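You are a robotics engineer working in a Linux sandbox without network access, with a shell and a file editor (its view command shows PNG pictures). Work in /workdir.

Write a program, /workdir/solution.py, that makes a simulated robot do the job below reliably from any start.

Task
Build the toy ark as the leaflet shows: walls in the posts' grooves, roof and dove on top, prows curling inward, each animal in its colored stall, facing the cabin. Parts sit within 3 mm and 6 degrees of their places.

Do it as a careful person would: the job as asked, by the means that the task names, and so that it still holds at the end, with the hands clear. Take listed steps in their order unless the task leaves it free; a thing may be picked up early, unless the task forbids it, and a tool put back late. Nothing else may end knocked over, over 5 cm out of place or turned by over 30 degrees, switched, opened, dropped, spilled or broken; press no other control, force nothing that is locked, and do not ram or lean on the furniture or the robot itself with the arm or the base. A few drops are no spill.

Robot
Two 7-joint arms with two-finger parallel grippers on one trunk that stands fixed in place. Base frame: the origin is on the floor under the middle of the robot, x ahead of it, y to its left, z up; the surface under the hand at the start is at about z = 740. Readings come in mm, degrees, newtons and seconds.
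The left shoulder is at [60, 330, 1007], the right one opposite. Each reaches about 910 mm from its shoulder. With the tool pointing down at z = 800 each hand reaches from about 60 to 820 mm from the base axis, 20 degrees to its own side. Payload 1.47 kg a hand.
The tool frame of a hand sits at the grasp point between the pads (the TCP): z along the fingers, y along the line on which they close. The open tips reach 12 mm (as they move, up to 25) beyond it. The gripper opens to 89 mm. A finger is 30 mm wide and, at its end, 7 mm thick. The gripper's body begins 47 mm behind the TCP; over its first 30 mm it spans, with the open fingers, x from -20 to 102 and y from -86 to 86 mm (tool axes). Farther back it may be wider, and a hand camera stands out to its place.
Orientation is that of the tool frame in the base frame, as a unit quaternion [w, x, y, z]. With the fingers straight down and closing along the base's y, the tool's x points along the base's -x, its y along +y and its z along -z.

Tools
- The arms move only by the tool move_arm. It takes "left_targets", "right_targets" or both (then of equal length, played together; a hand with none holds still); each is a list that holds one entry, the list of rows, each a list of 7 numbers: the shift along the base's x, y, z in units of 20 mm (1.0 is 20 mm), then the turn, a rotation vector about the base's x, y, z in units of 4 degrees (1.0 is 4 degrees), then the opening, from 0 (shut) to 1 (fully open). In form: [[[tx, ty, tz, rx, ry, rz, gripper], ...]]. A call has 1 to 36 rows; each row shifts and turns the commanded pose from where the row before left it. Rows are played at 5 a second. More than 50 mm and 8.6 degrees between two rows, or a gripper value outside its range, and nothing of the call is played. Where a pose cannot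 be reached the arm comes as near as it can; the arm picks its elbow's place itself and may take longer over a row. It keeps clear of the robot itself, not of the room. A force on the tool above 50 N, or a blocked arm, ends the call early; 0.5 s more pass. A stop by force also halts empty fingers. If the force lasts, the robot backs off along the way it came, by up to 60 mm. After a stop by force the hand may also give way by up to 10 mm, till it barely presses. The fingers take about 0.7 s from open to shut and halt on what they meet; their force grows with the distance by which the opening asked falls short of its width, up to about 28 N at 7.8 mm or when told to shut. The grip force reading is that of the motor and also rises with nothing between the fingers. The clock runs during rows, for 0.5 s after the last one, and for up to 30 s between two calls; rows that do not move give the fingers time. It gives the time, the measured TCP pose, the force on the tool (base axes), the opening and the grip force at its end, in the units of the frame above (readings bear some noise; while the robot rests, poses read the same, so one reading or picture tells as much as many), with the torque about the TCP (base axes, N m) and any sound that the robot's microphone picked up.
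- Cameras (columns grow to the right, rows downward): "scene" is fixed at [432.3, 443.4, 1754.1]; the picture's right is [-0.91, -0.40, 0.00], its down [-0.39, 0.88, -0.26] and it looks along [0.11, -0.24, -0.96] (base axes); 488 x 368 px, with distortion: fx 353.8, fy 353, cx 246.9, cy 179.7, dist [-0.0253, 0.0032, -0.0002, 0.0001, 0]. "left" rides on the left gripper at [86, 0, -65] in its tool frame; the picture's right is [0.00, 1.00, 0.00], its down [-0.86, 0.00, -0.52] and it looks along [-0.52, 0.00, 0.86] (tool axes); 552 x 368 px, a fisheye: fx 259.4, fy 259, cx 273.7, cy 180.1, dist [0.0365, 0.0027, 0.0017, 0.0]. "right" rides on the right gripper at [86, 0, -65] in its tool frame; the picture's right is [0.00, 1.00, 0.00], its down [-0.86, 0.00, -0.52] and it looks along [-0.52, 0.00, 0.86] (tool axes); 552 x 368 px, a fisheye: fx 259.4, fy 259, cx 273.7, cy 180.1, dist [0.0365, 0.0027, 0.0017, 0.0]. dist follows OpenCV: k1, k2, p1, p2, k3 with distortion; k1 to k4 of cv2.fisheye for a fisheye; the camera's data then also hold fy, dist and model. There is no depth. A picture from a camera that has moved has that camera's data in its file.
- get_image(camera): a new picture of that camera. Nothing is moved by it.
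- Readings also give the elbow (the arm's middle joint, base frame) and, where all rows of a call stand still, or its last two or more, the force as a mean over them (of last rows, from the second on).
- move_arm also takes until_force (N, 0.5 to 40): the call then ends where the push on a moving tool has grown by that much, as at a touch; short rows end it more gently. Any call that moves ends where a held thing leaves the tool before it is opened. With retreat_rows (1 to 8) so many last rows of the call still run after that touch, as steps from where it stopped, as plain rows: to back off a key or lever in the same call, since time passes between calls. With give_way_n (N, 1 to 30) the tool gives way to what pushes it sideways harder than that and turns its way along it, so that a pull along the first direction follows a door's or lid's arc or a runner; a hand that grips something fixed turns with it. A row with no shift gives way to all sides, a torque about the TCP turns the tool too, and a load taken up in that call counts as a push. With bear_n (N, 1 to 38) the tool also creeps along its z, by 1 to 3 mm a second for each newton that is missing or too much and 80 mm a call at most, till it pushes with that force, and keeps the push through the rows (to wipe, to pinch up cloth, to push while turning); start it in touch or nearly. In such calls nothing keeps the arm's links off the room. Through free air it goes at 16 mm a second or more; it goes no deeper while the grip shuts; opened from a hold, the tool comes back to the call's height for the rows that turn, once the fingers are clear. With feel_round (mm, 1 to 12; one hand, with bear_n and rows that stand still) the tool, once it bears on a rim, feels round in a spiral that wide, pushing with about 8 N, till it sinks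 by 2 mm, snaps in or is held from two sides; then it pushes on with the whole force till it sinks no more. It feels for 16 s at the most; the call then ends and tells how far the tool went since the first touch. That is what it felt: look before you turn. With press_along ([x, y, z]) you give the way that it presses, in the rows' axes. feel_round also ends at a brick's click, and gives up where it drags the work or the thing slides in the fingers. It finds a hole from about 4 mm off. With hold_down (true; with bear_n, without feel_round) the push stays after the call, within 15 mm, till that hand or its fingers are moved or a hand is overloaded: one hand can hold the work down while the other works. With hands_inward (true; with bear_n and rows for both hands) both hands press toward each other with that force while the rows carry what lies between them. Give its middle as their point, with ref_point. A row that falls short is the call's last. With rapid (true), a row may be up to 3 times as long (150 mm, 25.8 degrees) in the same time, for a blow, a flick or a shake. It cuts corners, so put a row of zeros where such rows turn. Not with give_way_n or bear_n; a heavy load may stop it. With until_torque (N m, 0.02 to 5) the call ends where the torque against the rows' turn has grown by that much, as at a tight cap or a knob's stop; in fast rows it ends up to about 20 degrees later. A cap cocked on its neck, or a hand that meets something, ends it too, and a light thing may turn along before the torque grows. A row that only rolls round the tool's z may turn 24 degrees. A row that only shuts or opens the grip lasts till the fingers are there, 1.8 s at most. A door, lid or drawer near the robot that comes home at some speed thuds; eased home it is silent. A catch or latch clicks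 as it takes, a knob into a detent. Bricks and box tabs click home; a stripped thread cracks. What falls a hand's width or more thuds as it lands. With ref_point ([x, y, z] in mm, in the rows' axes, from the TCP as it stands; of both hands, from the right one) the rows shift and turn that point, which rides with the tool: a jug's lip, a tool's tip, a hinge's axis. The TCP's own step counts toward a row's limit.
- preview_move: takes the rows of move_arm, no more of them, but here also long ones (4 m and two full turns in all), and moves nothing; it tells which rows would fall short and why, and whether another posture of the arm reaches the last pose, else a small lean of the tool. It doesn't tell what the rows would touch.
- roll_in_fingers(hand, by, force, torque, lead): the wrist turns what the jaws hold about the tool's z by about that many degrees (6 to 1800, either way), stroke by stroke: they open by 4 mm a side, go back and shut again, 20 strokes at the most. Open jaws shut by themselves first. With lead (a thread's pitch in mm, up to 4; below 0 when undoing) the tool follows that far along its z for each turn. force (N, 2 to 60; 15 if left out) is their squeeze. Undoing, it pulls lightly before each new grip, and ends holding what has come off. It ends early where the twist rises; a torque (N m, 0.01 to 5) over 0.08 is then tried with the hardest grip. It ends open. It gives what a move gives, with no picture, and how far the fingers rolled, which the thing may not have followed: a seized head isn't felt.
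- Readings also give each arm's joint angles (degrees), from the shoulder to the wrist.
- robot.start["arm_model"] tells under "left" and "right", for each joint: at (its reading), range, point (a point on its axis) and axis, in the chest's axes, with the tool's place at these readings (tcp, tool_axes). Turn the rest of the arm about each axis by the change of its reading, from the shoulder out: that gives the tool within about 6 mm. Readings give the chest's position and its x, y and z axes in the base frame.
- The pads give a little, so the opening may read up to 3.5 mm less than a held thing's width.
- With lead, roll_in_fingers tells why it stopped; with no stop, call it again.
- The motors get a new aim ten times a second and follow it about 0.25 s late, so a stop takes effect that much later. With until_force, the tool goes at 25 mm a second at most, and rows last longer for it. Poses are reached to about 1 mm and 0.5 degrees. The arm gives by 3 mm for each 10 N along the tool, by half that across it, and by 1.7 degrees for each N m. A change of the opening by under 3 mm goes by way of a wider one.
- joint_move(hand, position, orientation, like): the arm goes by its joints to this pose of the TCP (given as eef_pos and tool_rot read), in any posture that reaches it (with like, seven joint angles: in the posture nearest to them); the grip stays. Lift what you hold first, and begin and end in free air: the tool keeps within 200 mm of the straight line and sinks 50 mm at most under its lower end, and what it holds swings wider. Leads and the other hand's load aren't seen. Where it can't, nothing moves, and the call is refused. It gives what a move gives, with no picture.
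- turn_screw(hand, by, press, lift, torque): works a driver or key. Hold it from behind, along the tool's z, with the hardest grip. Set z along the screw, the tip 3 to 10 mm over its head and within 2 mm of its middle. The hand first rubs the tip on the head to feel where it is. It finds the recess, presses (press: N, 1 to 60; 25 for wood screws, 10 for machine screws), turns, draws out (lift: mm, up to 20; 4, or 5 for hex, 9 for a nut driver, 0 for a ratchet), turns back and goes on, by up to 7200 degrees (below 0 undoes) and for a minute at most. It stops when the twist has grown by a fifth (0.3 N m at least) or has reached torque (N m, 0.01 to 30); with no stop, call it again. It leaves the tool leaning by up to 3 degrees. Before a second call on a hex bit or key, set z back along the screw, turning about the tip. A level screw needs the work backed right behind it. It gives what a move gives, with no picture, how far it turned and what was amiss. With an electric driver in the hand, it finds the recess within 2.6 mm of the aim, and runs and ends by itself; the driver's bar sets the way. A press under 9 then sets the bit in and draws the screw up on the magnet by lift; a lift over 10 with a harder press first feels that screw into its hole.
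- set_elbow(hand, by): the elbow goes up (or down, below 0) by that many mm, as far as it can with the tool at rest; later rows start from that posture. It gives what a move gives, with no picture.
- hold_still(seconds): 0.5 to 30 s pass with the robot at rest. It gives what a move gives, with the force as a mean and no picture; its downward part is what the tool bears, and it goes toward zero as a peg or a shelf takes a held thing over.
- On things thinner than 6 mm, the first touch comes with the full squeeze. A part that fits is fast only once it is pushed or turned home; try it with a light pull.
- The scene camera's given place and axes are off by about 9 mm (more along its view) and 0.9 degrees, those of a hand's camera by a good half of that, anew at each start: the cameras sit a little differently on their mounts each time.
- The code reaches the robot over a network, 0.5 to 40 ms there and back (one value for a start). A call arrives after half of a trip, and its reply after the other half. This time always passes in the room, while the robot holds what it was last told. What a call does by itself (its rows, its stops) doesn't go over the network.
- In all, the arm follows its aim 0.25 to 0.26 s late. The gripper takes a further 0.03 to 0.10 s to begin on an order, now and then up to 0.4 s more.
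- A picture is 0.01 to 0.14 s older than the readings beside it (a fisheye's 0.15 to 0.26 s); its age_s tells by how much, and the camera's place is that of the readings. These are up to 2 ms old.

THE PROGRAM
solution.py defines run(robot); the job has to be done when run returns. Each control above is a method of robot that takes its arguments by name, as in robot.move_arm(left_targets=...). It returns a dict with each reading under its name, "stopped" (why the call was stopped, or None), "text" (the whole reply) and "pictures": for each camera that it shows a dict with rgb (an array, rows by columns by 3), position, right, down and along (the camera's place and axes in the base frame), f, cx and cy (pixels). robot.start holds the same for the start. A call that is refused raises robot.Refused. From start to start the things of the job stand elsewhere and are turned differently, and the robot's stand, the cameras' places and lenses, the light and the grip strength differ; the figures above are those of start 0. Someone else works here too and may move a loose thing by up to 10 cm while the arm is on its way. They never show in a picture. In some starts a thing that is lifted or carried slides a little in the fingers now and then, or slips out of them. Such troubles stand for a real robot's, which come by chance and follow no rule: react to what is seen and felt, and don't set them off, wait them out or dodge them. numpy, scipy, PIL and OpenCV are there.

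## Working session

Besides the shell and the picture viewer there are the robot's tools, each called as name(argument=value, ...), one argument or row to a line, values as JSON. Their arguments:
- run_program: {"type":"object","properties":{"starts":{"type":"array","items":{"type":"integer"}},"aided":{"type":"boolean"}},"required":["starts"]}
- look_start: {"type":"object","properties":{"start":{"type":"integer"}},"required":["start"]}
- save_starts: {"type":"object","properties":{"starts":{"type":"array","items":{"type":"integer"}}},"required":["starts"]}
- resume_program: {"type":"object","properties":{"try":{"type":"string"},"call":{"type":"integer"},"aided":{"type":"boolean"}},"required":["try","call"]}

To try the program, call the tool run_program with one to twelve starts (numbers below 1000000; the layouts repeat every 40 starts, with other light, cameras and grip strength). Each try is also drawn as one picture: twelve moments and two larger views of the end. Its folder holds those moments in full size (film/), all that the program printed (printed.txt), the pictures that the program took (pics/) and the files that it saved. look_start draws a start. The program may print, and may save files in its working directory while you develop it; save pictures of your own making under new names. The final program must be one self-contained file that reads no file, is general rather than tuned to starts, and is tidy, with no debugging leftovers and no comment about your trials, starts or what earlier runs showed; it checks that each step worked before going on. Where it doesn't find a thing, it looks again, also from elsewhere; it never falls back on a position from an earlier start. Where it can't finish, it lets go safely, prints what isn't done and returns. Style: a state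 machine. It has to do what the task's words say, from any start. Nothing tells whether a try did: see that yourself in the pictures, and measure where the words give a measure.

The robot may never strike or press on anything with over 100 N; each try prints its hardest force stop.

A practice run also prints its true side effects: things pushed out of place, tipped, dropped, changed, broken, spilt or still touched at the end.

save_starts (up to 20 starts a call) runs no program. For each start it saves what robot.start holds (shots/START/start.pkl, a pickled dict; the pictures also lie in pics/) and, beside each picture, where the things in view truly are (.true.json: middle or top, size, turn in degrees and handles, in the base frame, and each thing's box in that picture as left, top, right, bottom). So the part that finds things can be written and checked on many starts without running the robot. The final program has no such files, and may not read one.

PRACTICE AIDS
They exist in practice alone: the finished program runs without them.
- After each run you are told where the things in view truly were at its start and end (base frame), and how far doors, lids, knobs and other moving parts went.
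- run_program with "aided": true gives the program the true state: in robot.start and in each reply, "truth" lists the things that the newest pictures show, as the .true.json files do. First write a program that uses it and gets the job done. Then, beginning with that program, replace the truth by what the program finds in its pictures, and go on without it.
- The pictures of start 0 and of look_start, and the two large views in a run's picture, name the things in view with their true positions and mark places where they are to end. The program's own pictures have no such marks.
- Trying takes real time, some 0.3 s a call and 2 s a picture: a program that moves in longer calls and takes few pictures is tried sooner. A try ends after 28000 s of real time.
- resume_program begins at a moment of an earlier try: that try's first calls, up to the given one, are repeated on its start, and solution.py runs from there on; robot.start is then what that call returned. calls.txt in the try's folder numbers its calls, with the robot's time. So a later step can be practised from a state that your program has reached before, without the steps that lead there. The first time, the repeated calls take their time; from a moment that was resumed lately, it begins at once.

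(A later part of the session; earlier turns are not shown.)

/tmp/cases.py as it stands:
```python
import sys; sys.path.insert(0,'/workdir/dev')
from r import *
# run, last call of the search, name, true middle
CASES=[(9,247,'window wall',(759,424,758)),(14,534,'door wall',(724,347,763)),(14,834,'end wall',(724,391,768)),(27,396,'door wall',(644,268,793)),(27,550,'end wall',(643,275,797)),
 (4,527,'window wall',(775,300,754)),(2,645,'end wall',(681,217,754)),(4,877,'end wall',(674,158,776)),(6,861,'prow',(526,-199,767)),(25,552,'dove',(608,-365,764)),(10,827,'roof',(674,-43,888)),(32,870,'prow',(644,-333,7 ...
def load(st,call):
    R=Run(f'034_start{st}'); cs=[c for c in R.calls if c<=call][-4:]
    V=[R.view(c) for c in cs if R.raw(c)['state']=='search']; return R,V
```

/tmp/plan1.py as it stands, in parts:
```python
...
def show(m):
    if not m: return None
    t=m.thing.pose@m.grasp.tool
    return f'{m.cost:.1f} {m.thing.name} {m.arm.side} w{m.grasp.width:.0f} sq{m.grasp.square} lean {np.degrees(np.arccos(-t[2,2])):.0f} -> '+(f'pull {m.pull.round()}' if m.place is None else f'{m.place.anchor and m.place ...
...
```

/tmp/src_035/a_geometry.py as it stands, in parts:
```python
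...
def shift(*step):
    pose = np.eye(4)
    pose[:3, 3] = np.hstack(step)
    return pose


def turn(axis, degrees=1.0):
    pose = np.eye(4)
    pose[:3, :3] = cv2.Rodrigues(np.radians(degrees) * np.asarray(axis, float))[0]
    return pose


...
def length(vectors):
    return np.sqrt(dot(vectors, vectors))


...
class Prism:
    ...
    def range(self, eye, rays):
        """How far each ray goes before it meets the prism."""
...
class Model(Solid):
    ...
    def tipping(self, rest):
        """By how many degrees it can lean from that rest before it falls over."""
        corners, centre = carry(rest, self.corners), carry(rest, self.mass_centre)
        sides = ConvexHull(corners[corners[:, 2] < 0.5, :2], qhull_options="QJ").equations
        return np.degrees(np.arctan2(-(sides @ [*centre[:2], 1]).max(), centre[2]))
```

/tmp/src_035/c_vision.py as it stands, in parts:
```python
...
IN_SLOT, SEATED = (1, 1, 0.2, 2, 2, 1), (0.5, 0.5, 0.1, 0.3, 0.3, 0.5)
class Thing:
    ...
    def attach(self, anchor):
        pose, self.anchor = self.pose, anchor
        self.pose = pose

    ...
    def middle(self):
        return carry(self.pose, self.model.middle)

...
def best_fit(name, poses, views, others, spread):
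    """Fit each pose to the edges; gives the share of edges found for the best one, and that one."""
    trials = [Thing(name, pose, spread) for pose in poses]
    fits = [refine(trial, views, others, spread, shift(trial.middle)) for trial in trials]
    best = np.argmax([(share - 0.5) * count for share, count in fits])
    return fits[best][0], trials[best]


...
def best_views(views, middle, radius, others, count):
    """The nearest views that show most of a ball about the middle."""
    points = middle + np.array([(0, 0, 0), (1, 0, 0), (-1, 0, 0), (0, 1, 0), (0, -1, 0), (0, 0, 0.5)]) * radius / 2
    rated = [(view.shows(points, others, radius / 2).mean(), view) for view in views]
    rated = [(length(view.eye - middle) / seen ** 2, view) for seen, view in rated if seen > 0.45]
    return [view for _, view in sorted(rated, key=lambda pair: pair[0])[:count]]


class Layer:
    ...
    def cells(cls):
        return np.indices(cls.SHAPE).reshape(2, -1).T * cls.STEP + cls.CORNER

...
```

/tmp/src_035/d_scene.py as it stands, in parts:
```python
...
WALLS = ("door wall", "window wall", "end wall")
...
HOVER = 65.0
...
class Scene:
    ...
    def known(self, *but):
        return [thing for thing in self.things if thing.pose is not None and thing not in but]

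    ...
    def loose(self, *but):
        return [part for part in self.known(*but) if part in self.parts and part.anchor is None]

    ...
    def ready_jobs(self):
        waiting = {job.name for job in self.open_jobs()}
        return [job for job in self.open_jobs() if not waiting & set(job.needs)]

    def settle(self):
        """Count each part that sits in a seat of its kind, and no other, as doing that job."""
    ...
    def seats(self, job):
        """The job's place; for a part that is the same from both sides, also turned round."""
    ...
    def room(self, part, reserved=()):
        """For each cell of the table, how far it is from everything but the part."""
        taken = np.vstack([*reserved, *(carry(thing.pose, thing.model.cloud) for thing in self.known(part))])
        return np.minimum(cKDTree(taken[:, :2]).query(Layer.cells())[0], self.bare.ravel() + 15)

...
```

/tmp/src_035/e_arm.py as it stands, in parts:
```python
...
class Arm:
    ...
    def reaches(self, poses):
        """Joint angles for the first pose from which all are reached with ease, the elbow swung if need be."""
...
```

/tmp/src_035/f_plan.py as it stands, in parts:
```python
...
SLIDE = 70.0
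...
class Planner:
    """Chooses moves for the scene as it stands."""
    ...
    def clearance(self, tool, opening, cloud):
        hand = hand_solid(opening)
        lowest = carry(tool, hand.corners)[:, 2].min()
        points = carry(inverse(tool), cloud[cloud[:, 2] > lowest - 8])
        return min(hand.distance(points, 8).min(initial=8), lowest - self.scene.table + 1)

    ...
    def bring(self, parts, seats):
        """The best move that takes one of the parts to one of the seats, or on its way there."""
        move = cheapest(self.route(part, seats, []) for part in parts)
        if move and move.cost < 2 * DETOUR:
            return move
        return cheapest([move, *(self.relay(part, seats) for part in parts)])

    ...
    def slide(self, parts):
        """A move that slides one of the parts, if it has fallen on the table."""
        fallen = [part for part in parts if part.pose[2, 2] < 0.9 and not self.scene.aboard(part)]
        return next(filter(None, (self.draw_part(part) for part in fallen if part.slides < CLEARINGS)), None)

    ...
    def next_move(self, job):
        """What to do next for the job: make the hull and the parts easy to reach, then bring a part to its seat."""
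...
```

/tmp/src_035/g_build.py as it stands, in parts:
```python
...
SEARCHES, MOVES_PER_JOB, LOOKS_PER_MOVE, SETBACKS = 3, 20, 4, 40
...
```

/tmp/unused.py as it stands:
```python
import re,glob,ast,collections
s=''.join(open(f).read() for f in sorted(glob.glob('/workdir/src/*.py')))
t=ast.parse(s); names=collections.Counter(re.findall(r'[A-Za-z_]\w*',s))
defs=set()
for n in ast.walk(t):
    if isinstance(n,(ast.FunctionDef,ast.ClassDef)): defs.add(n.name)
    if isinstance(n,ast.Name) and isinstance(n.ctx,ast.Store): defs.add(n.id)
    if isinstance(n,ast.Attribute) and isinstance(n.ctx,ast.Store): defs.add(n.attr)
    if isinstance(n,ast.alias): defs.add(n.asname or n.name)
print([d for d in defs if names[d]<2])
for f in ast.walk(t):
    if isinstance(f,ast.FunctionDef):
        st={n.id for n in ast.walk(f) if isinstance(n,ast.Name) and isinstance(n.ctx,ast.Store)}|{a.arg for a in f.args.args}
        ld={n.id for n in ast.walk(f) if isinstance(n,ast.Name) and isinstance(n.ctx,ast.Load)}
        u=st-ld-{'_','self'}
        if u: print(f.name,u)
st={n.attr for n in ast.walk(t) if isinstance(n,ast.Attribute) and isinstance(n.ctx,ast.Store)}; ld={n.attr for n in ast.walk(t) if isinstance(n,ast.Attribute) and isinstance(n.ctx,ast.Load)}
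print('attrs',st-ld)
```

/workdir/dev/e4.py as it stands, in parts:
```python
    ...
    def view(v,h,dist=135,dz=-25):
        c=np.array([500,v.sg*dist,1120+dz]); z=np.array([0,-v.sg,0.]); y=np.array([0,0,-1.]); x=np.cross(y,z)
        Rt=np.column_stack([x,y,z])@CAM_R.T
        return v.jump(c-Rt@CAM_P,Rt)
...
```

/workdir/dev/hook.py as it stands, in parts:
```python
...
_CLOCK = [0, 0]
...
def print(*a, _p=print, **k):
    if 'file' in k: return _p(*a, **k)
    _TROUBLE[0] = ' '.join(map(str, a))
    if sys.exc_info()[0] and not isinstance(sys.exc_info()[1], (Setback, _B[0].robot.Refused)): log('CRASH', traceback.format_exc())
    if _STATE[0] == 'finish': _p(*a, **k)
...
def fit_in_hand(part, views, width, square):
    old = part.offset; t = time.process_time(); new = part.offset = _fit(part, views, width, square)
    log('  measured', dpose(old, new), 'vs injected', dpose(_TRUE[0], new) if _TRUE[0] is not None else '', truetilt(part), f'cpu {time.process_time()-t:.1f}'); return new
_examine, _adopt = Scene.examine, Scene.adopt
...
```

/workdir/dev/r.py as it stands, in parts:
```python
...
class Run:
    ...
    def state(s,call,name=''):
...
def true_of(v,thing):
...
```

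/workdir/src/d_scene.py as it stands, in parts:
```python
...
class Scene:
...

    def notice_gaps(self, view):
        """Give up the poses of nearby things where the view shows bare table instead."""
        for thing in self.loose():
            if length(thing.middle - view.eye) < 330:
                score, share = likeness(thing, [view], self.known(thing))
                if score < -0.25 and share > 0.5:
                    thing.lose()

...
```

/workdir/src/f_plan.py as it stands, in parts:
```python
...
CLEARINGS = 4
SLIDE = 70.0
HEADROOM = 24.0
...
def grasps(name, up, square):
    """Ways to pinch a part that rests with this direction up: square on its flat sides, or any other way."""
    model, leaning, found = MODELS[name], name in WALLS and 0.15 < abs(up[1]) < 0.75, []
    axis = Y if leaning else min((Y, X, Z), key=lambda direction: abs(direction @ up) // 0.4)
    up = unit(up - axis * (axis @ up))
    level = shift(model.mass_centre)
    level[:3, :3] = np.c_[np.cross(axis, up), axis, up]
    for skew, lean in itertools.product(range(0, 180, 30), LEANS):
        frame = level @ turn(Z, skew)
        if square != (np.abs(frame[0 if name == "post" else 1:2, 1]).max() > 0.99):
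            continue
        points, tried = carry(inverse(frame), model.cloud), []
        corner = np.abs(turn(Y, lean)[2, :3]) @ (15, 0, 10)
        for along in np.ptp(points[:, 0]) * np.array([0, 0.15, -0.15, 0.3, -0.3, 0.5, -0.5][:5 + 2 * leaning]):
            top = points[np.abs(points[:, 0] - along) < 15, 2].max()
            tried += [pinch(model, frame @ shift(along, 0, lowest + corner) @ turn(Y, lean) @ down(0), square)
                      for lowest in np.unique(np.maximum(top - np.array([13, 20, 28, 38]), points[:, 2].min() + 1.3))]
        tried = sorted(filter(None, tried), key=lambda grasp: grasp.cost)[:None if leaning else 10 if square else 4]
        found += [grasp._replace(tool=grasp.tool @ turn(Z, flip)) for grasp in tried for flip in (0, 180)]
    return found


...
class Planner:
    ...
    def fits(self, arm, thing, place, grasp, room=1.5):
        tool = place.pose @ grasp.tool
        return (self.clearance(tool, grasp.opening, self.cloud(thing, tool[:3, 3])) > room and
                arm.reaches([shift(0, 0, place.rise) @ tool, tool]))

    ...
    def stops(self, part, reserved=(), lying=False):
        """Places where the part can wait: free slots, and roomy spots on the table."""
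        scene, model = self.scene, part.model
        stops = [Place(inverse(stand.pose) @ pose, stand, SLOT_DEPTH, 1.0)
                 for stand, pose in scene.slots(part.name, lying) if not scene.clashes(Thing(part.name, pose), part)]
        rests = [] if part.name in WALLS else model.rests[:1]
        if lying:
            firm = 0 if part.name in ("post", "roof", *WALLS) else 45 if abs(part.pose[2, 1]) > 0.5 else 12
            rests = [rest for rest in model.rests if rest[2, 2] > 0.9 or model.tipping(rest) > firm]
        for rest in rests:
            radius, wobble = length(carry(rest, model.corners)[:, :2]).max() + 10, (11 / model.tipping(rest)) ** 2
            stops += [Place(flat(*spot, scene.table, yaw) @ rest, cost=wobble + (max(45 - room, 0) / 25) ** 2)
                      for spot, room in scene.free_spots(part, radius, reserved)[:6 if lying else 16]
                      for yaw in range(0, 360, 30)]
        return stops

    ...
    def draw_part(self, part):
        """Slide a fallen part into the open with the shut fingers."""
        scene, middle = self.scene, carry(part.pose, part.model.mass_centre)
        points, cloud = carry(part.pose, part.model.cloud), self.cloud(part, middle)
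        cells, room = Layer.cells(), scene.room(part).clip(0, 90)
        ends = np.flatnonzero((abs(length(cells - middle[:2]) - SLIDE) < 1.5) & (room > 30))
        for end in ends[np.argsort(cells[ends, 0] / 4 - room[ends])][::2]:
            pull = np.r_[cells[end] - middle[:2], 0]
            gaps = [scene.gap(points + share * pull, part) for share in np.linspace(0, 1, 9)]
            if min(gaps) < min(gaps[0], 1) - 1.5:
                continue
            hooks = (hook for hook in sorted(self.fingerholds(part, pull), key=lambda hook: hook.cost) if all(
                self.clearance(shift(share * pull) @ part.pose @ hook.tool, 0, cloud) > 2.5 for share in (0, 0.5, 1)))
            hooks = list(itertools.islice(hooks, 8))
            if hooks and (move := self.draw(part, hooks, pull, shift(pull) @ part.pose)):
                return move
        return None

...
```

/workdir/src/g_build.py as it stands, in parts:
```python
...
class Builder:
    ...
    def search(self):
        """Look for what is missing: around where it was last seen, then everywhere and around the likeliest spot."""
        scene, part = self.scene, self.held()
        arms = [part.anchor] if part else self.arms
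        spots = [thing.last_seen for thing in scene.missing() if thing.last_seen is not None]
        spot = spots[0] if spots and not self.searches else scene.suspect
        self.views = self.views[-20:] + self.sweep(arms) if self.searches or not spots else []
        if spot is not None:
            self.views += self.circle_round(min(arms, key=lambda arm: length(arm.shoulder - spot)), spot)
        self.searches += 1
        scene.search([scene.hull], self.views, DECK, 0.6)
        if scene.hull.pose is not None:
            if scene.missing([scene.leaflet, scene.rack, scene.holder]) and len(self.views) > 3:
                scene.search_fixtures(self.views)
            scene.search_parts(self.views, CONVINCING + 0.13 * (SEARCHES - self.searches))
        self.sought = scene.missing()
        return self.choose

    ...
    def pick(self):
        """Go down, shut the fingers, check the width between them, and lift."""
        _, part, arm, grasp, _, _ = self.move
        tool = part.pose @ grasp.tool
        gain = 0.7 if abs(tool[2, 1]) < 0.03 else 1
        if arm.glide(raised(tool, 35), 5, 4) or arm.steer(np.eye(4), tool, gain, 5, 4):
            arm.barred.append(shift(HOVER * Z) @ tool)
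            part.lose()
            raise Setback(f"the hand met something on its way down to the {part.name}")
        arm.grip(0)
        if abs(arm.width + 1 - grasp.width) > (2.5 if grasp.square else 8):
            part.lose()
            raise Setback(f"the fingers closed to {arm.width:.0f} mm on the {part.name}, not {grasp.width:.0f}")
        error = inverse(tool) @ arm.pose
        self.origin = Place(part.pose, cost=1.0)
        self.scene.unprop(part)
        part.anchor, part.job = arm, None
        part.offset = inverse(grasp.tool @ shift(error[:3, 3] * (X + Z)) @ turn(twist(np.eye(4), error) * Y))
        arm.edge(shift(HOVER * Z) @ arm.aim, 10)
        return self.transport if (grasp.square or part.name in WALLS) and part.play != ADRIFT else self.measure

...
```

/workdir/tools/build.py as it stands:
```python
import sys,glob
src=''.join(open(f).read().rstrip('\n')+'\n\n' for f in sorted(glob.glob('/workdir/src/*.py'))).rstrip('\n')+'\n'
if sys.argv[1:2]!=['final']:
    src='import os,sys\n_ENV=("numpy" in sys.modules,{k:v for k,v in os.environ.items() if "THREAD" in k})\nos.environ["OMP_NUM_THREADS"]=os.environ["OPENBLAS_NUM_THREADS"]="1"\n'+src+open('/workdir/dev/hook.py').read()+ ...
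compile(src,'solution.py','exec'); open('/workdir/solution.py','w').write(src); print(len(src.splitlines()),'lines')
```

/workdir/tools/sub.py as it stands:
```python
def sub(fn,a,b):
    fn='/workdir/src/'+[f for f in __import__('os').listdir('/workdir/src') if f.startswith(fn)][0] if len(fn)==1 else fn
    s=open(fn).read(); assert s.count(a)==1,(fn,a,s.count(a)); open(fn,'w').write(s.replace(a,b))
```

View /workdir/view/a.png

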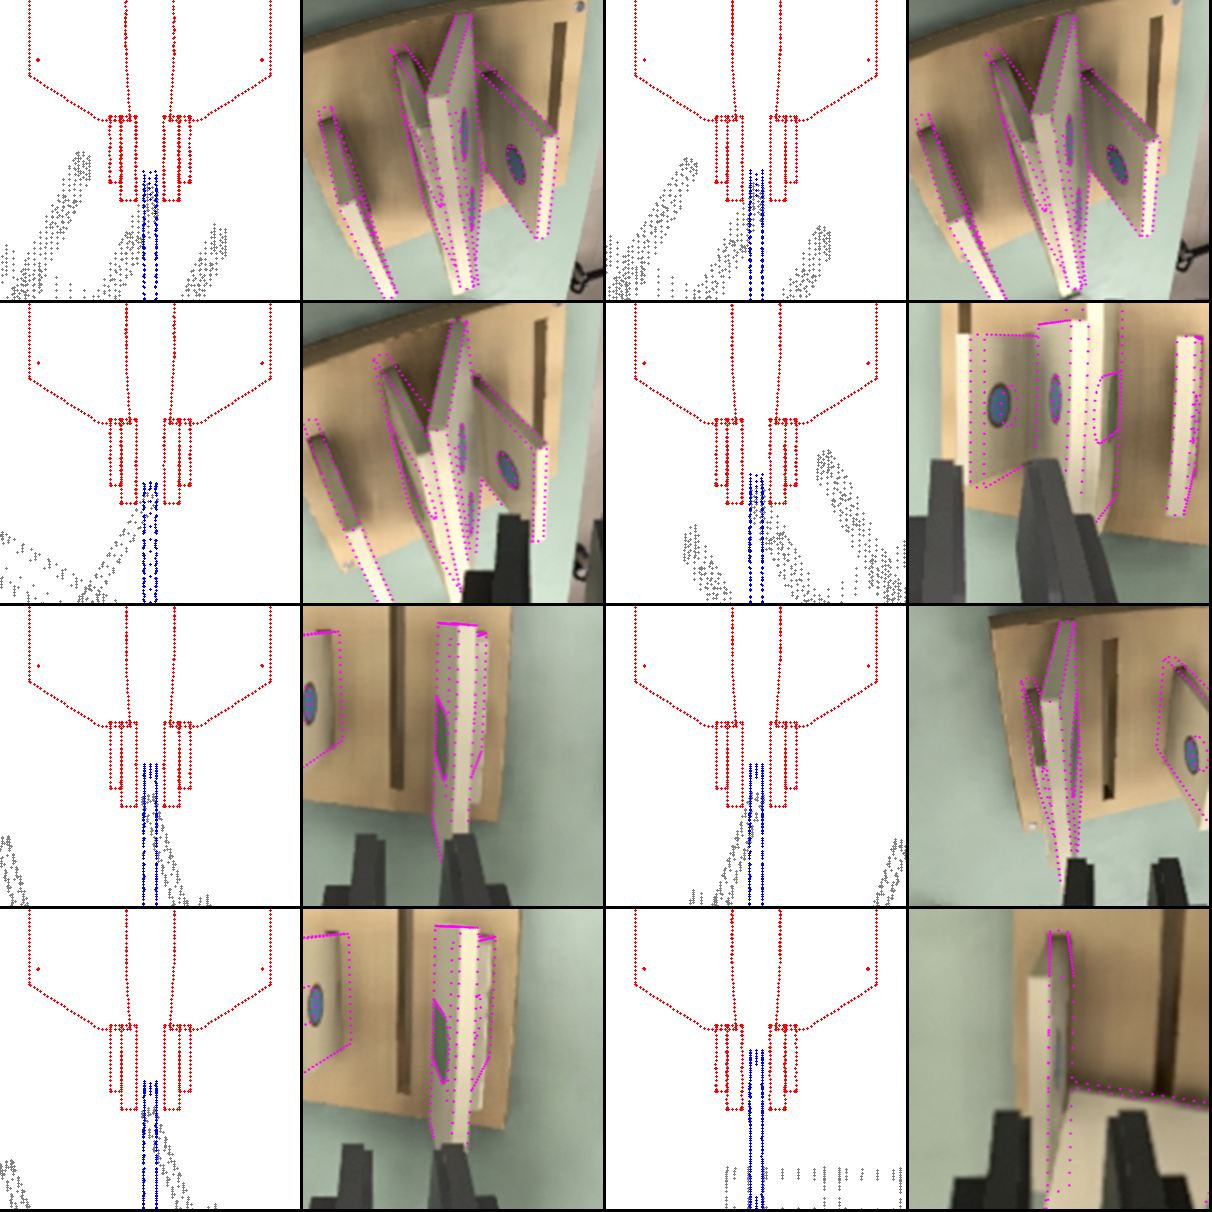

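```bash
cd /workdir && for f in runs/03[45]_start*/log.txt; do grep -E "=====|SETBACK|confirm release|FOUND" $f | grep -A3 -E "===== .* wall .*STOP" | sed -e 's/  */ /g' | awk -v f=$(echo $f | cut -c6-16) '/=====/{if(s)print s; s=""; if($0~/wall.*STOP/){match($0,/(end|door|window) wall/); n=substr($0,RSTART,RLENGTH); match($0,/lean.* tool/); s=f" "n" "substr($0,RSTART,RLENGTH-5)}} /confirm release/{if(s)s=s" | "($0~/True/?"ok":"LOST")} /SETBACK in (pick|appr)/{if(s)s=""} /FOUND/{if(s){match($0,/up \[[^]]*\]/); s=s" found "substr($0,RSTART,RLENGTH)}} END{if(s)print s}'; done | sed 's/\. / /g; s/\.\]/]/g'; grep -n "barred" src/*.py
```

```text
034_start36 end wall lean 0 0 -> [449 227 770] STOP up [-1 0 0] | ok
034_start9/ window wall lean 22 54 -> [710 346 795] STOP ROUGH up [ 1 -0 -0] | ok
034_start9/ end wall lean 12 12 -> [512 169 770] STOP up [-1 0 0] | ok
035_start17 door wall lean 26 54 -> [761 296 795] STOP ROUGH up [ 1 -0 -0] | ok
035_start17 end wall lean 45 45 -> [520 145 740] STOP ROUGH up [0 0 1] | LOST found up [ 0 -1 0]
035_start17 end wall lean 54 36 -> [548 311 770] STOP up [1 0 0] | ok
035_start17 end wall lean 1 0 -> [530 335 743] STOP ROUGH up [0 1 0] | ok
035_start17 end wall lean 45 45 -> [520 260 740] STOP ROUGH up [0 0 1]
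035_start2/ window wall lean 33 0 -> [675 372 746] STOP up [0 0 1] | LOST found up [ 0 -0.06 1 ]
035_start2/ end wall lean 12 12 -> [483 149 743] STOP ROUGH up [ 0 -1 0] | ok
035_start2/ end wall lean 45 45 -> [ 545 -170 740] STOP ROUGH up [0 0 1] | LOST found up [1 0 0]
035_start2/ end wall lean 0 0 -> [ 540 -205 743] STOP ROUGH up [0 1 0] | ok
035_start2/ end wall lean 45 45 -> [465 180 740] STOP ROUGH up [0 0 1] | LOST found up [ 0.5 -0.86 0 ]
035_start2/ end wall lean 0 0 -> [ 545 -135 743] STOP ROUGH up [0 1 0] | ok
035_start2/ end wall lean 45 45 -> [465 180 740] STOP ROUGH up [0 0 1] | ok
035_start21 end wall lean 2 0 -> [505 310 743] STOP ROUGH up [0 1 0] | ok
035_start21 end wall lean 45 45 -> [545 230 740] STOP ROUGH up [0 0 1] | LOST found up [-0.01 1 0 ]
035_start21 end wall lean 45 45 -> [545 230 740] STOP ROUGH up [0 0 1] | LOST found up [-0 1 0]
035_start21 end wall lean 45 45 -> [550 225 740] STOP ROUGH up [0 0 1] | ok
035_start27 end wall lean 36 54 -> [ 530 -125 740] STOP ROUGH up [0 0 1] | LOST found up [ 1 -0 0]
035_start27 end wall lean 54 36 -> [462 124 770] STOP ROUGH up [-1 0 0] | ok
035_start31 window wall lean 7 12 -> [477 321 743] STOP ROUGH up [0 1 0] | ok
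035_start31 window wall lean 36 54 -> [711 296 795] STOP ROUGH up [ 1 0 -0] | ok
035_start31 window wall lean 54 36 -> [515 220 789] STOP ROUGH up [-1 0 0] | ok
035_start31 end wall lean 44 45 -> [475 245 740] STOP ROUGH up [0 0 1] | ok
035_start38 end wall lean 12 12 -> [ 590 -175 743] STOP ROUGH up [0 1 0] | ok
035_start38 end wall lean 45 45 -> [475 280 740] STOP ROUGH up [0 0 1] | ok
035_start4/ end wall lean 45 45 -> [480 165 740] STOP ROUGH up [0 0 1] | LOST found up [0 1 0]
035_start4/ end wall lean 36 54 -> [512 284 770] STOP up [-1 0 0] | ok
035_start9/ window wall lean 36 0 -> [675 422 746] STOP up [ 0 -0 1] | ok
035_start9/ end wall lean 0 0 -> [512 169 770] STOP up [1 0 0] | ok
src/e_arm.py:31:        self.camera, self.barred = Camera(), []
src/e_arm.py:81:        if any(alike(poses[0], pose, 15, 8) for pose in self.barred):
src/e_arm.py:185:            self.barred.append(goal)
src/g_build.py:229:            arm.barred.append(shift(HOVER * Z) @ tool)
```

```bash
cd /workdir && for f in runs/035_start*/log.txt; do awk '/=====/{p=($0~/end wall.*lean 4[45] 45.*ROUGH/); if(p){match($0,/tool.*/); print "--", substr($0,RSTART)}} p&&/measured|seated at|confirm release/' $f; done | sed -e 's/  */ /g; s/vs injected//; s/cpu.*//' -e 's/\[-*0\. -*0\. -*0\. -*0\. -*0\. -*0\.\]//' | cut -c1-130; sed -n '/def raised/,/^class/p;/def steer/,/def wipe/p' src/e_arm.py | head -60
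```

```text
-- tool [ 0. 24. 54.]
[655 1143] seated at [-0.04 -0.22 1.01 -0.04 -0.18 -0.01] F [-0.1 0.5 0.3]
[659 1148] confirm release end wall False 0.18  TRUE [ 0. -35. -32.2] yaw 0 tilt 90
-- tool [ 0. 24. 54.]
[856 1486] measured [ 0.23 0.54 -2.7 0.57 -1.2 -0.6 ]  TRUE [-0.4 -0.4 1.1] yaw 2 tilt 45 mine tilt 46 
-- tool [ 0. -24. 54.]
[493 858] seated at [ 0.1 -0.29 0.56 -0.22 -0.04 0.11] F [-0.6 -1.4 1.3]
[497 863] confirm release end wall False 0.36  TRUE [ 37. 0. -32.5] yaw 0 tilt 90
-- tool [ 0. 24. 54.]
[561 997] seated at [ 0.04 -0.13 1.06 -0.2 0.21 0.18] F [ 0.4 -0.2 -0.4]
[565 1002] confirm release end wall False 0.34  TRUE [ 18. -31. -32.5] yaw -180 tilt 90
-- tool [ 0. 24. 54.]
[628 1129] seated at [-0.19 -0.1 0.28 -0.11 -0.1 0.16] F [ 0.5 -0.1 0.5]
[632 1134] confirm release end wall True 1.12 [ 0.3 0.93 0. 0. -0. -2.86] TRUE [ 0.7 -0.7 0.5] yaw -177 tilt 0
-- tool [ 0. 24. 54.]
[516 879] measured [-0.52 -0.38 -2.35 -0.69 0.4 -0.26]  TRUE [-0.5 -0.6 1.4] yaw -0 tilt 45 mine tilt 45 
[526 894] seated at [ 0.13 -0.07 -0.16 0.09 0.04 -0.28] F [0.3 0.4 0. ]
[530 899] confirm release end wall False -0.63  TRUE [ 0. 40. -32.2] yaw 0 tilt 90
-- tool [ 0. 24. 54.]
[570 979] seated at [-0.29 0.05 0.88 -0.2 0.04 -0.11] F [ 0. -0.1 1.1]
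[574 984] confirm release end wall False -0.57  TRUE [ 0. 36. -32.2] yaw -180 tilt 90
-- tool [ 0. 24. 54.]
[614 1063] seated at [ 0.58 0.39 1.29 -0.05 -0.17 -0.19] F [-0.3 0. 0.8]
[618 1068] confirm release end wall True 1.15 [ 0.15 0.83 0. 0. -0. 3.02] TRUE [-0.2 0.2 0.8] yaw -3 tilt 0
-- tool [ 0. 24. 54.]
[781 1318] measured [-0.46 -1.31 0.77 1.26 0.51 -1.05]  TRUE [ 0.6 0.3 -0.1] yaw -0 tilt 47 mine tilt 46 
[791 1333] seated at [ 0.46 0.51 1.4 0.15 -0.04 -0.03] F [-1. 0. 0.2]
[795 1338] confirm release end wall True 1.02 [-0.74 -1.53 0. 0. -0. -0.02] TRUE [0.7 2.5 0.6] yaw 1 tilt 0
-- tool [ 0. 24. 54.]
[479 844] seated at [ 0.12 -0.38 0.94 0. 0.07 -0.03] F [-0.5 -0.2 -0.6]
[483 848] confirm release end wall True 1.09 [-0.56 -2.16 -0. -0. -0. 0.03] TRUE [0.6 1.2 0.4] yaw 180 tilt 0
-- tool [ 0. 24. 54.]
[775 1348] seated at [-0.04 0.06 1. -0.09 0.27 -0.2 ] F [0.3 0.3 0.6]
[779 1353] confirm release end wall False -0.68  TRUE [ 0. 36. -32.2] yaw -180 tilt 90
def raised(tool, distance):
    """The tool's pose, drawn upwards in the plane of its pads."""
    return shift(distance * unit(Z - tool[:3, 1] * tool[2, 1])) @ tool


class Setback(Exception):
    def steer(self, hold, target, gain, step=5.0, touch=2.5):
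        """Take a held part to the target's height, making up for a share of its measured error on the way."""
        now, pivot = self.pose @ hold, (self.aim @ hold)[:3, 3]
        way, swing = (target - now)[:3, 3] * [gain, gain, 1], gain * twist(now, target)
        return self.glide(shift(pivot + way) @ turn(swing) @ shift(-pivot) @ self.aim, step, touch)

    def wipe(self, path, push):
```

```bash
cd /workdir && cat > /tmp/e5.py <<'EOF'
exec(open('/workdir/tools/sub.py').read())
sub('f','''        tool = place.pose @ grasp.tool
        return (self.clearance(tool, grasp.opening, self.cloud(thing, tool[:3, 3])) > room and
                arm.reaches([shift(0, 0, place.rise) @ tool, tool]))''','''        """Whether the hand has room at the place, pinches nothing else there, and can get to it."""
        tool = place.pose @ grasp.tool
        cloud = self.cloud(thing, tool[:3, 3])
        return (all(self.clearance(tool, width, cloud) > room for width in (grasp.opening, round(grasp.width))) and
                arm.reaches([shift(0, 0, place.rise) @ tool, tool]))''')
sub('f','''(11 / model.tipping(rest)) ** 2
''','''(11 / model.tipping(rest)) ** 2
            wobble *= 3 if part.name in WALLS else 1
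''')
sub('g','''(2.5 if grasp.square else 8):
''','''(2.5 if grasp.square else 8):
            arm.barred.append(shift(HOVER * Z) @ tool)
''')
sub('d','''    def notice_gaps(''','''    def review_rack(self, views):
        """Walls have play in the rack's slots: see which way each one leans now."""
        for wall in self.loose():
            if wall.name in WALLS and wall.play == IN_SLOT:
                near = best_views(views, wall.middle, wall.model.radius, self.known(wall), 4)
                poses = [wall.pose @ turn(X, tilt) for tilt in (0, 5.5, -5.5, 11, -11)]
                if len(near) > 1:
                    share, best = best_fit(wall.name, poses, near, self.known(wall), IN_SLOT)
                    wall.pose = best.pose if share > 0.5 else wall.pose

    def notice_gaps(''')
sub('g','''(SEARCHES - self.searches))
''','''(SEARCHES - self.searches))
            scene.review_rack(self.views)
''')
EOF
python /tmp/e5.py
cat > /tmp/t13.py <<'EOF'
__name__='x'; exec(open('/tmp/plan1.py').read())
for a in sys.argv[1:]:
    st,c=map(int,a.split('@')); R=Run(f'035_start{st}'); S=R.S; V=[R.view(x) for x in [x for x in R.calls if x<=c][-4:]]; R.state(c,'choose'); print('##',a)
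    if V[-1].state=='search':
        old={p:p.pose for p in S.loose() if p.name in WALLS}; S.review_rack(V)
        print('   tilts',[(p.name,*[round(float(np.degrees(np.arccos(q[2,2])))) for q in (o,p.pose,next((t.pose for v in V if (t:=true_of(v,p))),turn(X,99)))]) for p,o in old.items()])
    for i in range(3):
        S.settle(); t=time.process_time(); m=None
        for job in S.ready_jobs():
            if job.name in WALLS and (m:=Planner(S,R.b.arms).next_move(job)): break
        print('   ',show(m),m and m.grasp.tool[:3,3].round(),f'{time.process_time()-t:.0f}s',flush=True)
        if not m or m.place is None: break
        m.thing.attach(None); m.thing.pose=m.place.pose; m.thing.moves+=1
EOF
grep -h "=====.*lean 4[45] 45" runs/035_start{2,21,31,38}/log.txt | cut -c1-10 | tr '\n' ' '
(timeout 300 python /tmp/t13.py 14@280 14@346 4@482 4@719 > /tmp/d1.txt 2>&1 & timeout 300 python /tmp/t13.py 17@638 17@819 21@553 > /tmp/d2.txt 2>&1; wait); cat /tmp/d1.txt /tmp/d2.txt
```

```text
[476 822]  [543 956]  [610 1093] [479 820]  [553 932]  [597 1017] [530 858]  [752 1238] [461 804]    File "/tmp/t13.py", line 6
    print('   tilts',[(p.name,*[round(float(np.degrees(np.arccos(q[2,2])))) for q in (o,p.pose,next((t.pose for v in V if (t:=true_of(v,p))),turn(X,99)))]) for p,o in old.items()])
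                                                                                                                           ^^^^^^^^^^^^^^^
SyntaxError: assignment expression cannot be used in a comprehension iterable expression
  File "/tmp/t13.py", line 6
    print('   tilts',[(p.name,*[round(float(np.degrees(np.arccos(q[2,2])))) for q in (o,p.pose,next((t.pose for v in V if (t:=true_of(v,p))),turn(X,99)))]) for p,o in old.items()])
                                                                                                                           ^^^^^^^^^^^^^^^
SyntaxError: assignment expression cannot be used in a comprehension iterable expression
```

```bash
cd /workdir && sed -i 's/(t.pose for v in V if (t:=true_of(v,p)))/(true_of(v,p).pose for v in V if true_of(v,p))/' /tmp/t13.py
(timeout 300 python /tmp/t13.py 14@280 14@346 4@482 4@758 2@476 > /tmp/d1.txt 2>&1 & timeout 300 python /tmp/t13.py 17@638 17@819 21@553 31@752 38@461 > /tmp/d2.txt 2>&1; wait); cat /tmp/d1.txt /tmp/d2.txt
```

```text
## 14@280
   tilts [('door wall', 0, 6, 0), ('window wall', 27, 27, 0), ('end wall', 0, 0, 0), ('end wall', 0, 0, 0)]
    0.9 hull right w0 sqTrue lean 14 -> pull [-19.  -0.  -0.] [144. -47.  67.] 15s
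## 14@346
   tilts [('door wall', 0, 7, 0), ('window wall', 32, 32, 0), ('end wall', 0, 0, 0), ('end wall', 0, 1, 0)]
    32.0 window wall left w6 sqTrue lean 46 -> None [565. 395. 740.] up [0. 0. 1.] [-56.  -0.  37.] 8s
    2.7 window wall left w6 sqTrue lean 24 -> hull [732.  68. 794.] up [0. 0. 1.] [ 6. -0. 62.] 1s
    1.0 door wall left w6 sqTrue lean 7 -> hull [660.  67. 794.] up [-0. -0.  1.] [-0. -0. 68.] 2s
## 4@482
   tilts [('door wall', 16, 16, 0), ('end wall', 0, 6, 0), ('end wall', 0, 7, 0)]
    10.1 door wall left w6 sqTrue lean 20 -> full rack [675. 322. 746.] up [0. 0. 1.] [46. -0. 60.] 3s
    1.2 door wall left w6 sqTrue lean 12 -> hull [626. -68. 794.] up [0. 0. 1.] [ 3. -0. 60.] 1s
    4.5 end wall left w6 sqTrue lean 25 -> hull [ 665. -121.  794.] up [-0.  0.  1.] [-6. -0. 72.] 2s
## 4@758
   tilts [('end wall', 90, 90, 0), ('end wall', 180, 180, 0)]
    24.2 end wall left w60 sqFalse lean 45 -> full rack [675. 284. 746.] up [0. 0. 1.] [ 0. 24. 54.] 12s
    4.4 end wall left w6 sqTrue lean 24 -> hull [ 665. -121.  794.] up [-0.  0.  1.] [-6. -0. 72.] 1s
    29.4 end wall right w6 sqTrue lean 36 -> None [485. 140. 770.] up [-1.  0.  0.] [-19.  -0.  24.] 4s
## 2@476
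    21.7 end wall left w60 sqFalse lean 45 -> full rack [675. 334. 746.] up [-0. -0.  1.] [  0. -24.  54.] 5s
    1.9 end wall left w6 sqTrue lean 12 -> hull [694.  41. 794.] up [-0.  0.  1.] [-3. -0. 70.] 0s
    None None 0s
## 17@638
   tilts [('end wall', 180, 180, 0), ('end wall', 90, 90, 0)]
    24.8 end wall left w60 sqFalse lean 54 -> full rack [725. 258. 746.] up [ 0. -0.  1.] [ 0. 23. 44.] 12s
    5.0 end wall left w6 sqTrue lean 24 -> hull [694. -68. 794.] up [-0. -0.  1.] [-6. -0. 72.] 1s
    29.7 end wall left w6 sqTrue lean 54 -> None [548. 311. 770.] up [1. 0. 0.] [21. -0. 27.] 5s
## 17@819
    21.6 end wall left w60 sqFalse lean 54 -> full rack [725. 258. 746.] up [ 0. -0.  1.] [ 0. 23. 44.] 4s
    1.8 end wall left w6 sqTrue lean 12 -> hull [693.  42. 794.] up [-0. -0.  1.] [-3. -0. 70.] 0s
    None None 0s
## 21@553
   tilts [('end wall', 90, 90, 0)]
    21.1 end wall left w60 sqFalse lean 45 -> full rack [675. 384. 746.] up [-0.  0.  1.] [ 0. 24. 54.] 3s
    1.3 end wall left w6 sqTrue lean 0 -> hull [693.  86. 794.] up [-0.  0.  1.] [-0. -0. 58.] 1s
    None None 0s
## 31@752
   tilts [('end wall', 0, 0, 0), ('end wall', 89, 89, 0)]
    21.9 end wall left w60 sqFalse lean 44 -> full rack [675. 258. 746.] up [0. 0. 1.] [ 0. 24. 64.] 5s
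    1.6 end wall left w6 sqTrue lean 0 -> hull [694.  70. 794.] up [ 0. -0.  1.] [-0. -0. 58.] 1s
    None None 0s
## 38@461
    20.7 end wall left w60 sqFalse lean 45 -> full rack [675. 384. 746.] up [0. 0. 1.] [ 0. 24. 54.] 6s
    0.8 end wall left w6 sqTrue lean 0 -> hull [679. 100. 794.] up [-0. -0.  1.] [-0. -0. 58.] 1s
    None None 0s
```

```bash
cd /workdir && cat > /tmp/t14.py <<'EOF'
__name__='x'; exec(open('/tmp/plan1.py').read())
for a in sys.argv[1:]:
    st,c=map(int,a.split('@')); R=Run(f'035_start{st}'); S=R.S; V=[R.view(x) for x in [x for x in R.calls if x<=c][-4:]]; R.state(c,'choose'); print('##',a); S.review_rack(V)
    for i in range(7):
        S.settle(); t=time.process_time(); m=None
        for job in S.ready_jobs():
            if job.name in WALLS and (m:=Planner(S,R.b.arms).bring([p for p in S.loose() if p.name==job.name],S.seats(job))): break
        print('   ',show(m),m and m.grasp.tool[:3,3].round(),f'{time.process_time()-t:.0f}s',flush=True)
        if not m or m.place is None: break
        m.thing.attach(None); m.thing.pose=m.place.pose; m.thing.moves+=1
    print('   slide',show(Planner(S,R.b.arms).slide([p for p in S.loose() if p.name in WALLS])))
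EOF
(timeout 300 python /tmp/t14.py 14@280 > /tmp/d1.txt 2>&1 & timeout 300 python /tmp/t14.py 14@313 > /tmp/d2.txt 2>&1; wait); cat /tmp/d1.txt /tmp/d2.txt; cat dev/dry.py | head -40
```

```text
## 14@280
    1.8 end wall left w6 sqTrue lean 12 -> hull [697.  13. 794.] up [-0.  0.  1.] [-3. -0. 70.] 14s
    1.8 end wall left w6 sqTrue lean 0 -> hull [695. 123. 794.] up [-0.  0.  1.] [-0. -0. 68.] 10s
    None None 11s
   slide None
## 14@313
    32.1 window wall left w6 sqTrue lean 45 -> None [565. 395. 740.] up [0. 0. 1.] [-56.  -0.  37.] 10s
    2.7 window wall left w6 sqTrue lean 24 -> hull [732.  68. 794.] up [0. 0. 1.] [ 6. -0. 62.] 0s
    1.0 door wall left w6 sqTrue lean 6 -> hull [660.  67. 794.] up [-0. -0.  1.] [-0. -0. 68.] 1s
    1.7 end wall left w6 sqTrue lean 12 -> hull [697.  13. 794.] up [-0.  0.  1.] [-3. -0. 70.] 1s
    0.9 end wall left w6 sqTrue lean 0 -> hull [695. 123. 794.] up [-0.  0.  1.] [-0. -0. 58.] 0s
    None None 0s
   slide None
exec(open('/workdir/dev/h.py').read())
if os.environ.get('HH'): HANDY_HULL=float(os.environ['HH'])
def fake_scene(st):
    if os.path.exists(f'/workdir/dev/scene{st}.pkl') and st not in(26,35):
        S,V=load_scene(st); S.map_table(V)
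        if not S.missing(): return S
    S=Scene(); rng=np.random.default_rng(st)
    for t in truth_of(st):
        x=[x for x in S.missing() if x.name==t.name][0]; x.pose=t.pose
    door=[x for x in S.parts if x.name=='door wall'][0]; pr=[x for x in S.parts if x.name=='prow']
    S.rack.pose=shift(door.pose[0,3],door.pose[1,3]+19,740); S.rack.model=MODELS['rack']
    S.holder.pose=shift((pr[0].pose[:2,3]+pr[1].pose[:2,3])/2,740)
    far=max([t.middle[0] for t in S.loose() if abs(t.middle[1]-S.hull.middle[1])<230]+[0])
    S.leaflet.pose=shift(max(S.hull.pose[0,3]+130,far+30),S.hull.pose[1,3],740)
    c=Layer.cells(); front=S.rack.pose[0,3]-265
    S.bare=np.minimum.reduce([c[:,0]-front,S.rack.pose[1,3]+100-c[:,1],c[:,1]-S.holder.pose[1,3]+70]).clip(0).reshape(Layer.SHAPE)
    for x in S.missing():
        while True:
            T=Thing(x.name,flat(rng.uniform(front+20,front+220),rng.uniform(S.holder.pose[1,3]-80,S.rack.pose[1,3]+40),740,rng.uniform(0,360)))
            if all(separation(T,o)>22 and length((T.middle-o.middle)[:2])>45 for o in S.known()) and (S.known()[0].model.distance(carry(inverse(S.hull.pose),T.middle[None]))>20) and all(o.model.distance(carry(inverse(o.pose),[T.pose[:3,3]+[0,0,12]]))[0]>20 for o in S.known()): break
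        x.pose=T.pose
    return S
def topview(S,fn):
    im=np.dstack([(S.bare*3).clip(0,60)]*3).astype('u1'); im=cv2.resize(im,None,fx=5,fy=5,interpolation=0)
    for t in S.known():
        for p in carry(t.pose,t.model.cloud): cv2.circle(im,tuple((p[:2]-Layer.CORNER).astype(int)[::-1].tolist()),1,COLS[t.model.paint].tolist())
    save(fn,im[::-1,::-1])
def why(S,arms,job):
    P=Planner(S,arms); print('WHY',job.name,desc(S.hull)); topview(S,'/workdir/view/a.png')
    for part in [p for p in S.loose() if p.name==job.name]:
        for seat in S.seats(job):
            st=Place(part.pose); sq=len(P.options(part,st,seat,True)[0])>0; G,c=P.options(part,st,seat,sq); a=P.rate(part,st,G); b=P.rate(part,seat,G)
            print(desc(part),'pick',np.isfinite(a).sum(1),a.min(1),'seat',np.isfinite(b).sum(1),b.min(1),'both',np.isfinite(c).sum(1),c.min(1))
            for r,k in list(zip(*np.unravel_index(np.argsort(c,None)[:4],c.shape))):
                if np.isfinite(c[r,k]):
                    for pl in (st,seat):
                        t=pl.pose@G[k].tool; J,ok=arms[r].posture([t,shift(0,0,pl.rise)@t],0); print('    ',r,c[r,k].round(1),t[:3,3],t[:3,2],J.round(0).tolist(),ok)
def dry(st,verbose=False):
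    S=fake_scene(st)
    for p in S.parts: p.play=IN_SLOT if p.name in WALLS+('prow',) else ON_LEVEL
```

```bash
cd /workdir && cat > /tmp/e6.py <<'EOF'
exec(open('/workdir/tools/sub.py').read())
sub('f','''        for along in np.ptp(points[:, 0]) * np.array([0, 0.15, -0.15, 0.3, -0.3, 0.5, -0.5][:5 + 2 * leaning]):
''','''        shares = [0, 0.15, -0.15, 0.3, -0.3] + [0.5, -0.5, 0.56, -0.56] * int(leaning)
        for along in np.ptp(points[:, 0]) * np.array(shares):
''')
sub('f','''        ends = np.flatnonzero((abs(length(cells - middle[:2]) - SLIDE) < 1.5) & (room > 30))
        for end in ends[np.argsort(cells[ends, 0] / 4 - room[ends])][::2]:
''','''        ways = length(cells - middle[:2])
        ends = np.flatnonzero((np.abs(ways[:, None] - SLIDES).min(1) < 1.5) & (room > 30))
        for end in ends[np.argsort(3 * ways[ends] + cells[ends, 0] / 4 - room[ends])][::2]:
''')
sub('f','SLIDE = 70.0','SLIDES = (70.0, 110.0)')
EOF
python /tmp/e6.py; sed -i 's/    for i in range(7):/    print("   slide",show(Planner(S,R.b.arms).slide([p for p in S.loose() if p.name in WALLS])))\n    for i in range(3):/' /tmp/t14.py
(timeout 300 python /tmp/t14.py 14@280 14@478 > /tmp/d1.txt 2>&1 & timeout 200 python dev/dry.py 0 5 11 17 > /tmp/d2.txt 2>&1; wait); cat /tmp/d1.txt; cut -c1-260 /tmp/d2.txt
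```

```text
## 14@280
   slide None
    16.2 window wall left w6 sqTrue lean 27 -> full rack [725. 422. 746.] up [0. 0. 1.] [-55.  -0.  68.] 3s
    3.2 window wall left w6 sqTrue lean 24 -> hull [732.  68. 794.] up [-0. -0.  1.] [-6. -0. 72.] 0s
    1.0 door wall left w6 sqTrue lean 6 -> hull [660.  67. 794.] up [-0. -0.  1.] [-0. -0. 68.] 2s
   slide None
## 14@478
   slide 8.9 end wall left w6 sqTrue lean 6 -> full rack [725. 384. 746.] up [0. 0. 1.]
    15.8 window wall left w6 sqTrue lean 32 -> full rack [725. 422. 746.] up [0. 0. 1.] [52. -0. 78.] 2s
    3.2 window wall left w6 sqTrue lean 24 -> hull [732.  68. 794.] up [-0. -0.  1.] [-6. -0. 72.] 0s
    1.0 door wall left w6 sqTrue lean 6 -> hull [660.  67. 794.] up [-0. -0.  1.] [-0. -0. 68.] 1s
   slide None
0 hull 717>699,163 n=20 22s draw-hl14 draw-hl14 rooL36/36(7)
5 hull 679>679,11 n=21 20s >girR45/45(15) proR45/45(9)
11 hull 728>698,22 n=23 18s >girR0/0(7) draw-hl14 draw-hr14 draw-hl14 >sheR36/36(12)ROUGH >girR0/0(8) girR36/36(7) proL37/36(7) rooR54/54(10)
17 hull 766>693,-13 n=20 22s draw-hl14 draw-hr14 draw-hl14 draw-hr14 draw-hl14 draw-hr14 winL45/45(6) proR45/45(9) draw-rr30
```

```bash
cd /workdir && python - <<'EOF'
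exec(open('/workdir/tools/sub.py').read())
sub('f','''        return (all(self.clearance(tool, width, cloud) > room for width in (grasp.opening, round(grasp.width))) and
''','''        return (self.clearance(tool, grasp.opening, cloud) > room and
                self.clearance(tool, round(grasp.width), cloud) > room - 1.5 and
''')
EOF
cat > /tmp/cfg7.py <<'EOF'
DEV['until']=lambda b,n: _CLOCK[0]>950
_W=('door wall','window wall','end wall')
_e=dict(only=('post','end wall'),slip={'end wall':1})
_l=dict(only=('post',)+_W,slip={'door wall':1,'window wall':1})
DEV['starts']={2:_e,9:_e,27:_e,38:_e,21:_e,5:_l,31:_l}
EOF
timeout 100 python /tmp/t13.py 14@280 17@819 | cut -c1-130; python /tmp/unused.py; awk 'length>120' src/*.py; python tools/build.py "$(cat /tmp/cfg7.py)"; cp -r src /tmp/src_036
```

```text
## 14@280
   tilts [('door wall', 0, 6, 0), ('window wall', 27, 27, 0), ('end wall', 0, 0, 0), ('end wall', 0, 0, 0)]
    16.2 window wall left w6 sqTrue lean 27 -> full rack [725. 422. 746.] up [0. 0. 1.] [-55.  -0.  68.] 2s
    3.2 window wall left w6 sqTrue lean 24 -> hull [732.  68. 794.] up [-0. -0.  1.] [-6. -0. 72.] 0s
    1.0 door wall left w6 sqTrue lean 6 -> hull [660.  67. 794.] up [-0. -0.  1.] [-0. -0. 68.] 1s
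## 17@819
    21.6 end wall left w60 sqFalse lean 54 -> full rack [725. 258. 746.] up [ 0. -0.  1.] [ 0. 23. 44.] 6s
    1.8 end wall left w6 sqTrue lean 12 -> hull [693.  42. 794.] up [-0. -0.  1.] [-3. -0. 70.] 1s
    None None 0s
[]
attrs set()
2424 lines
```

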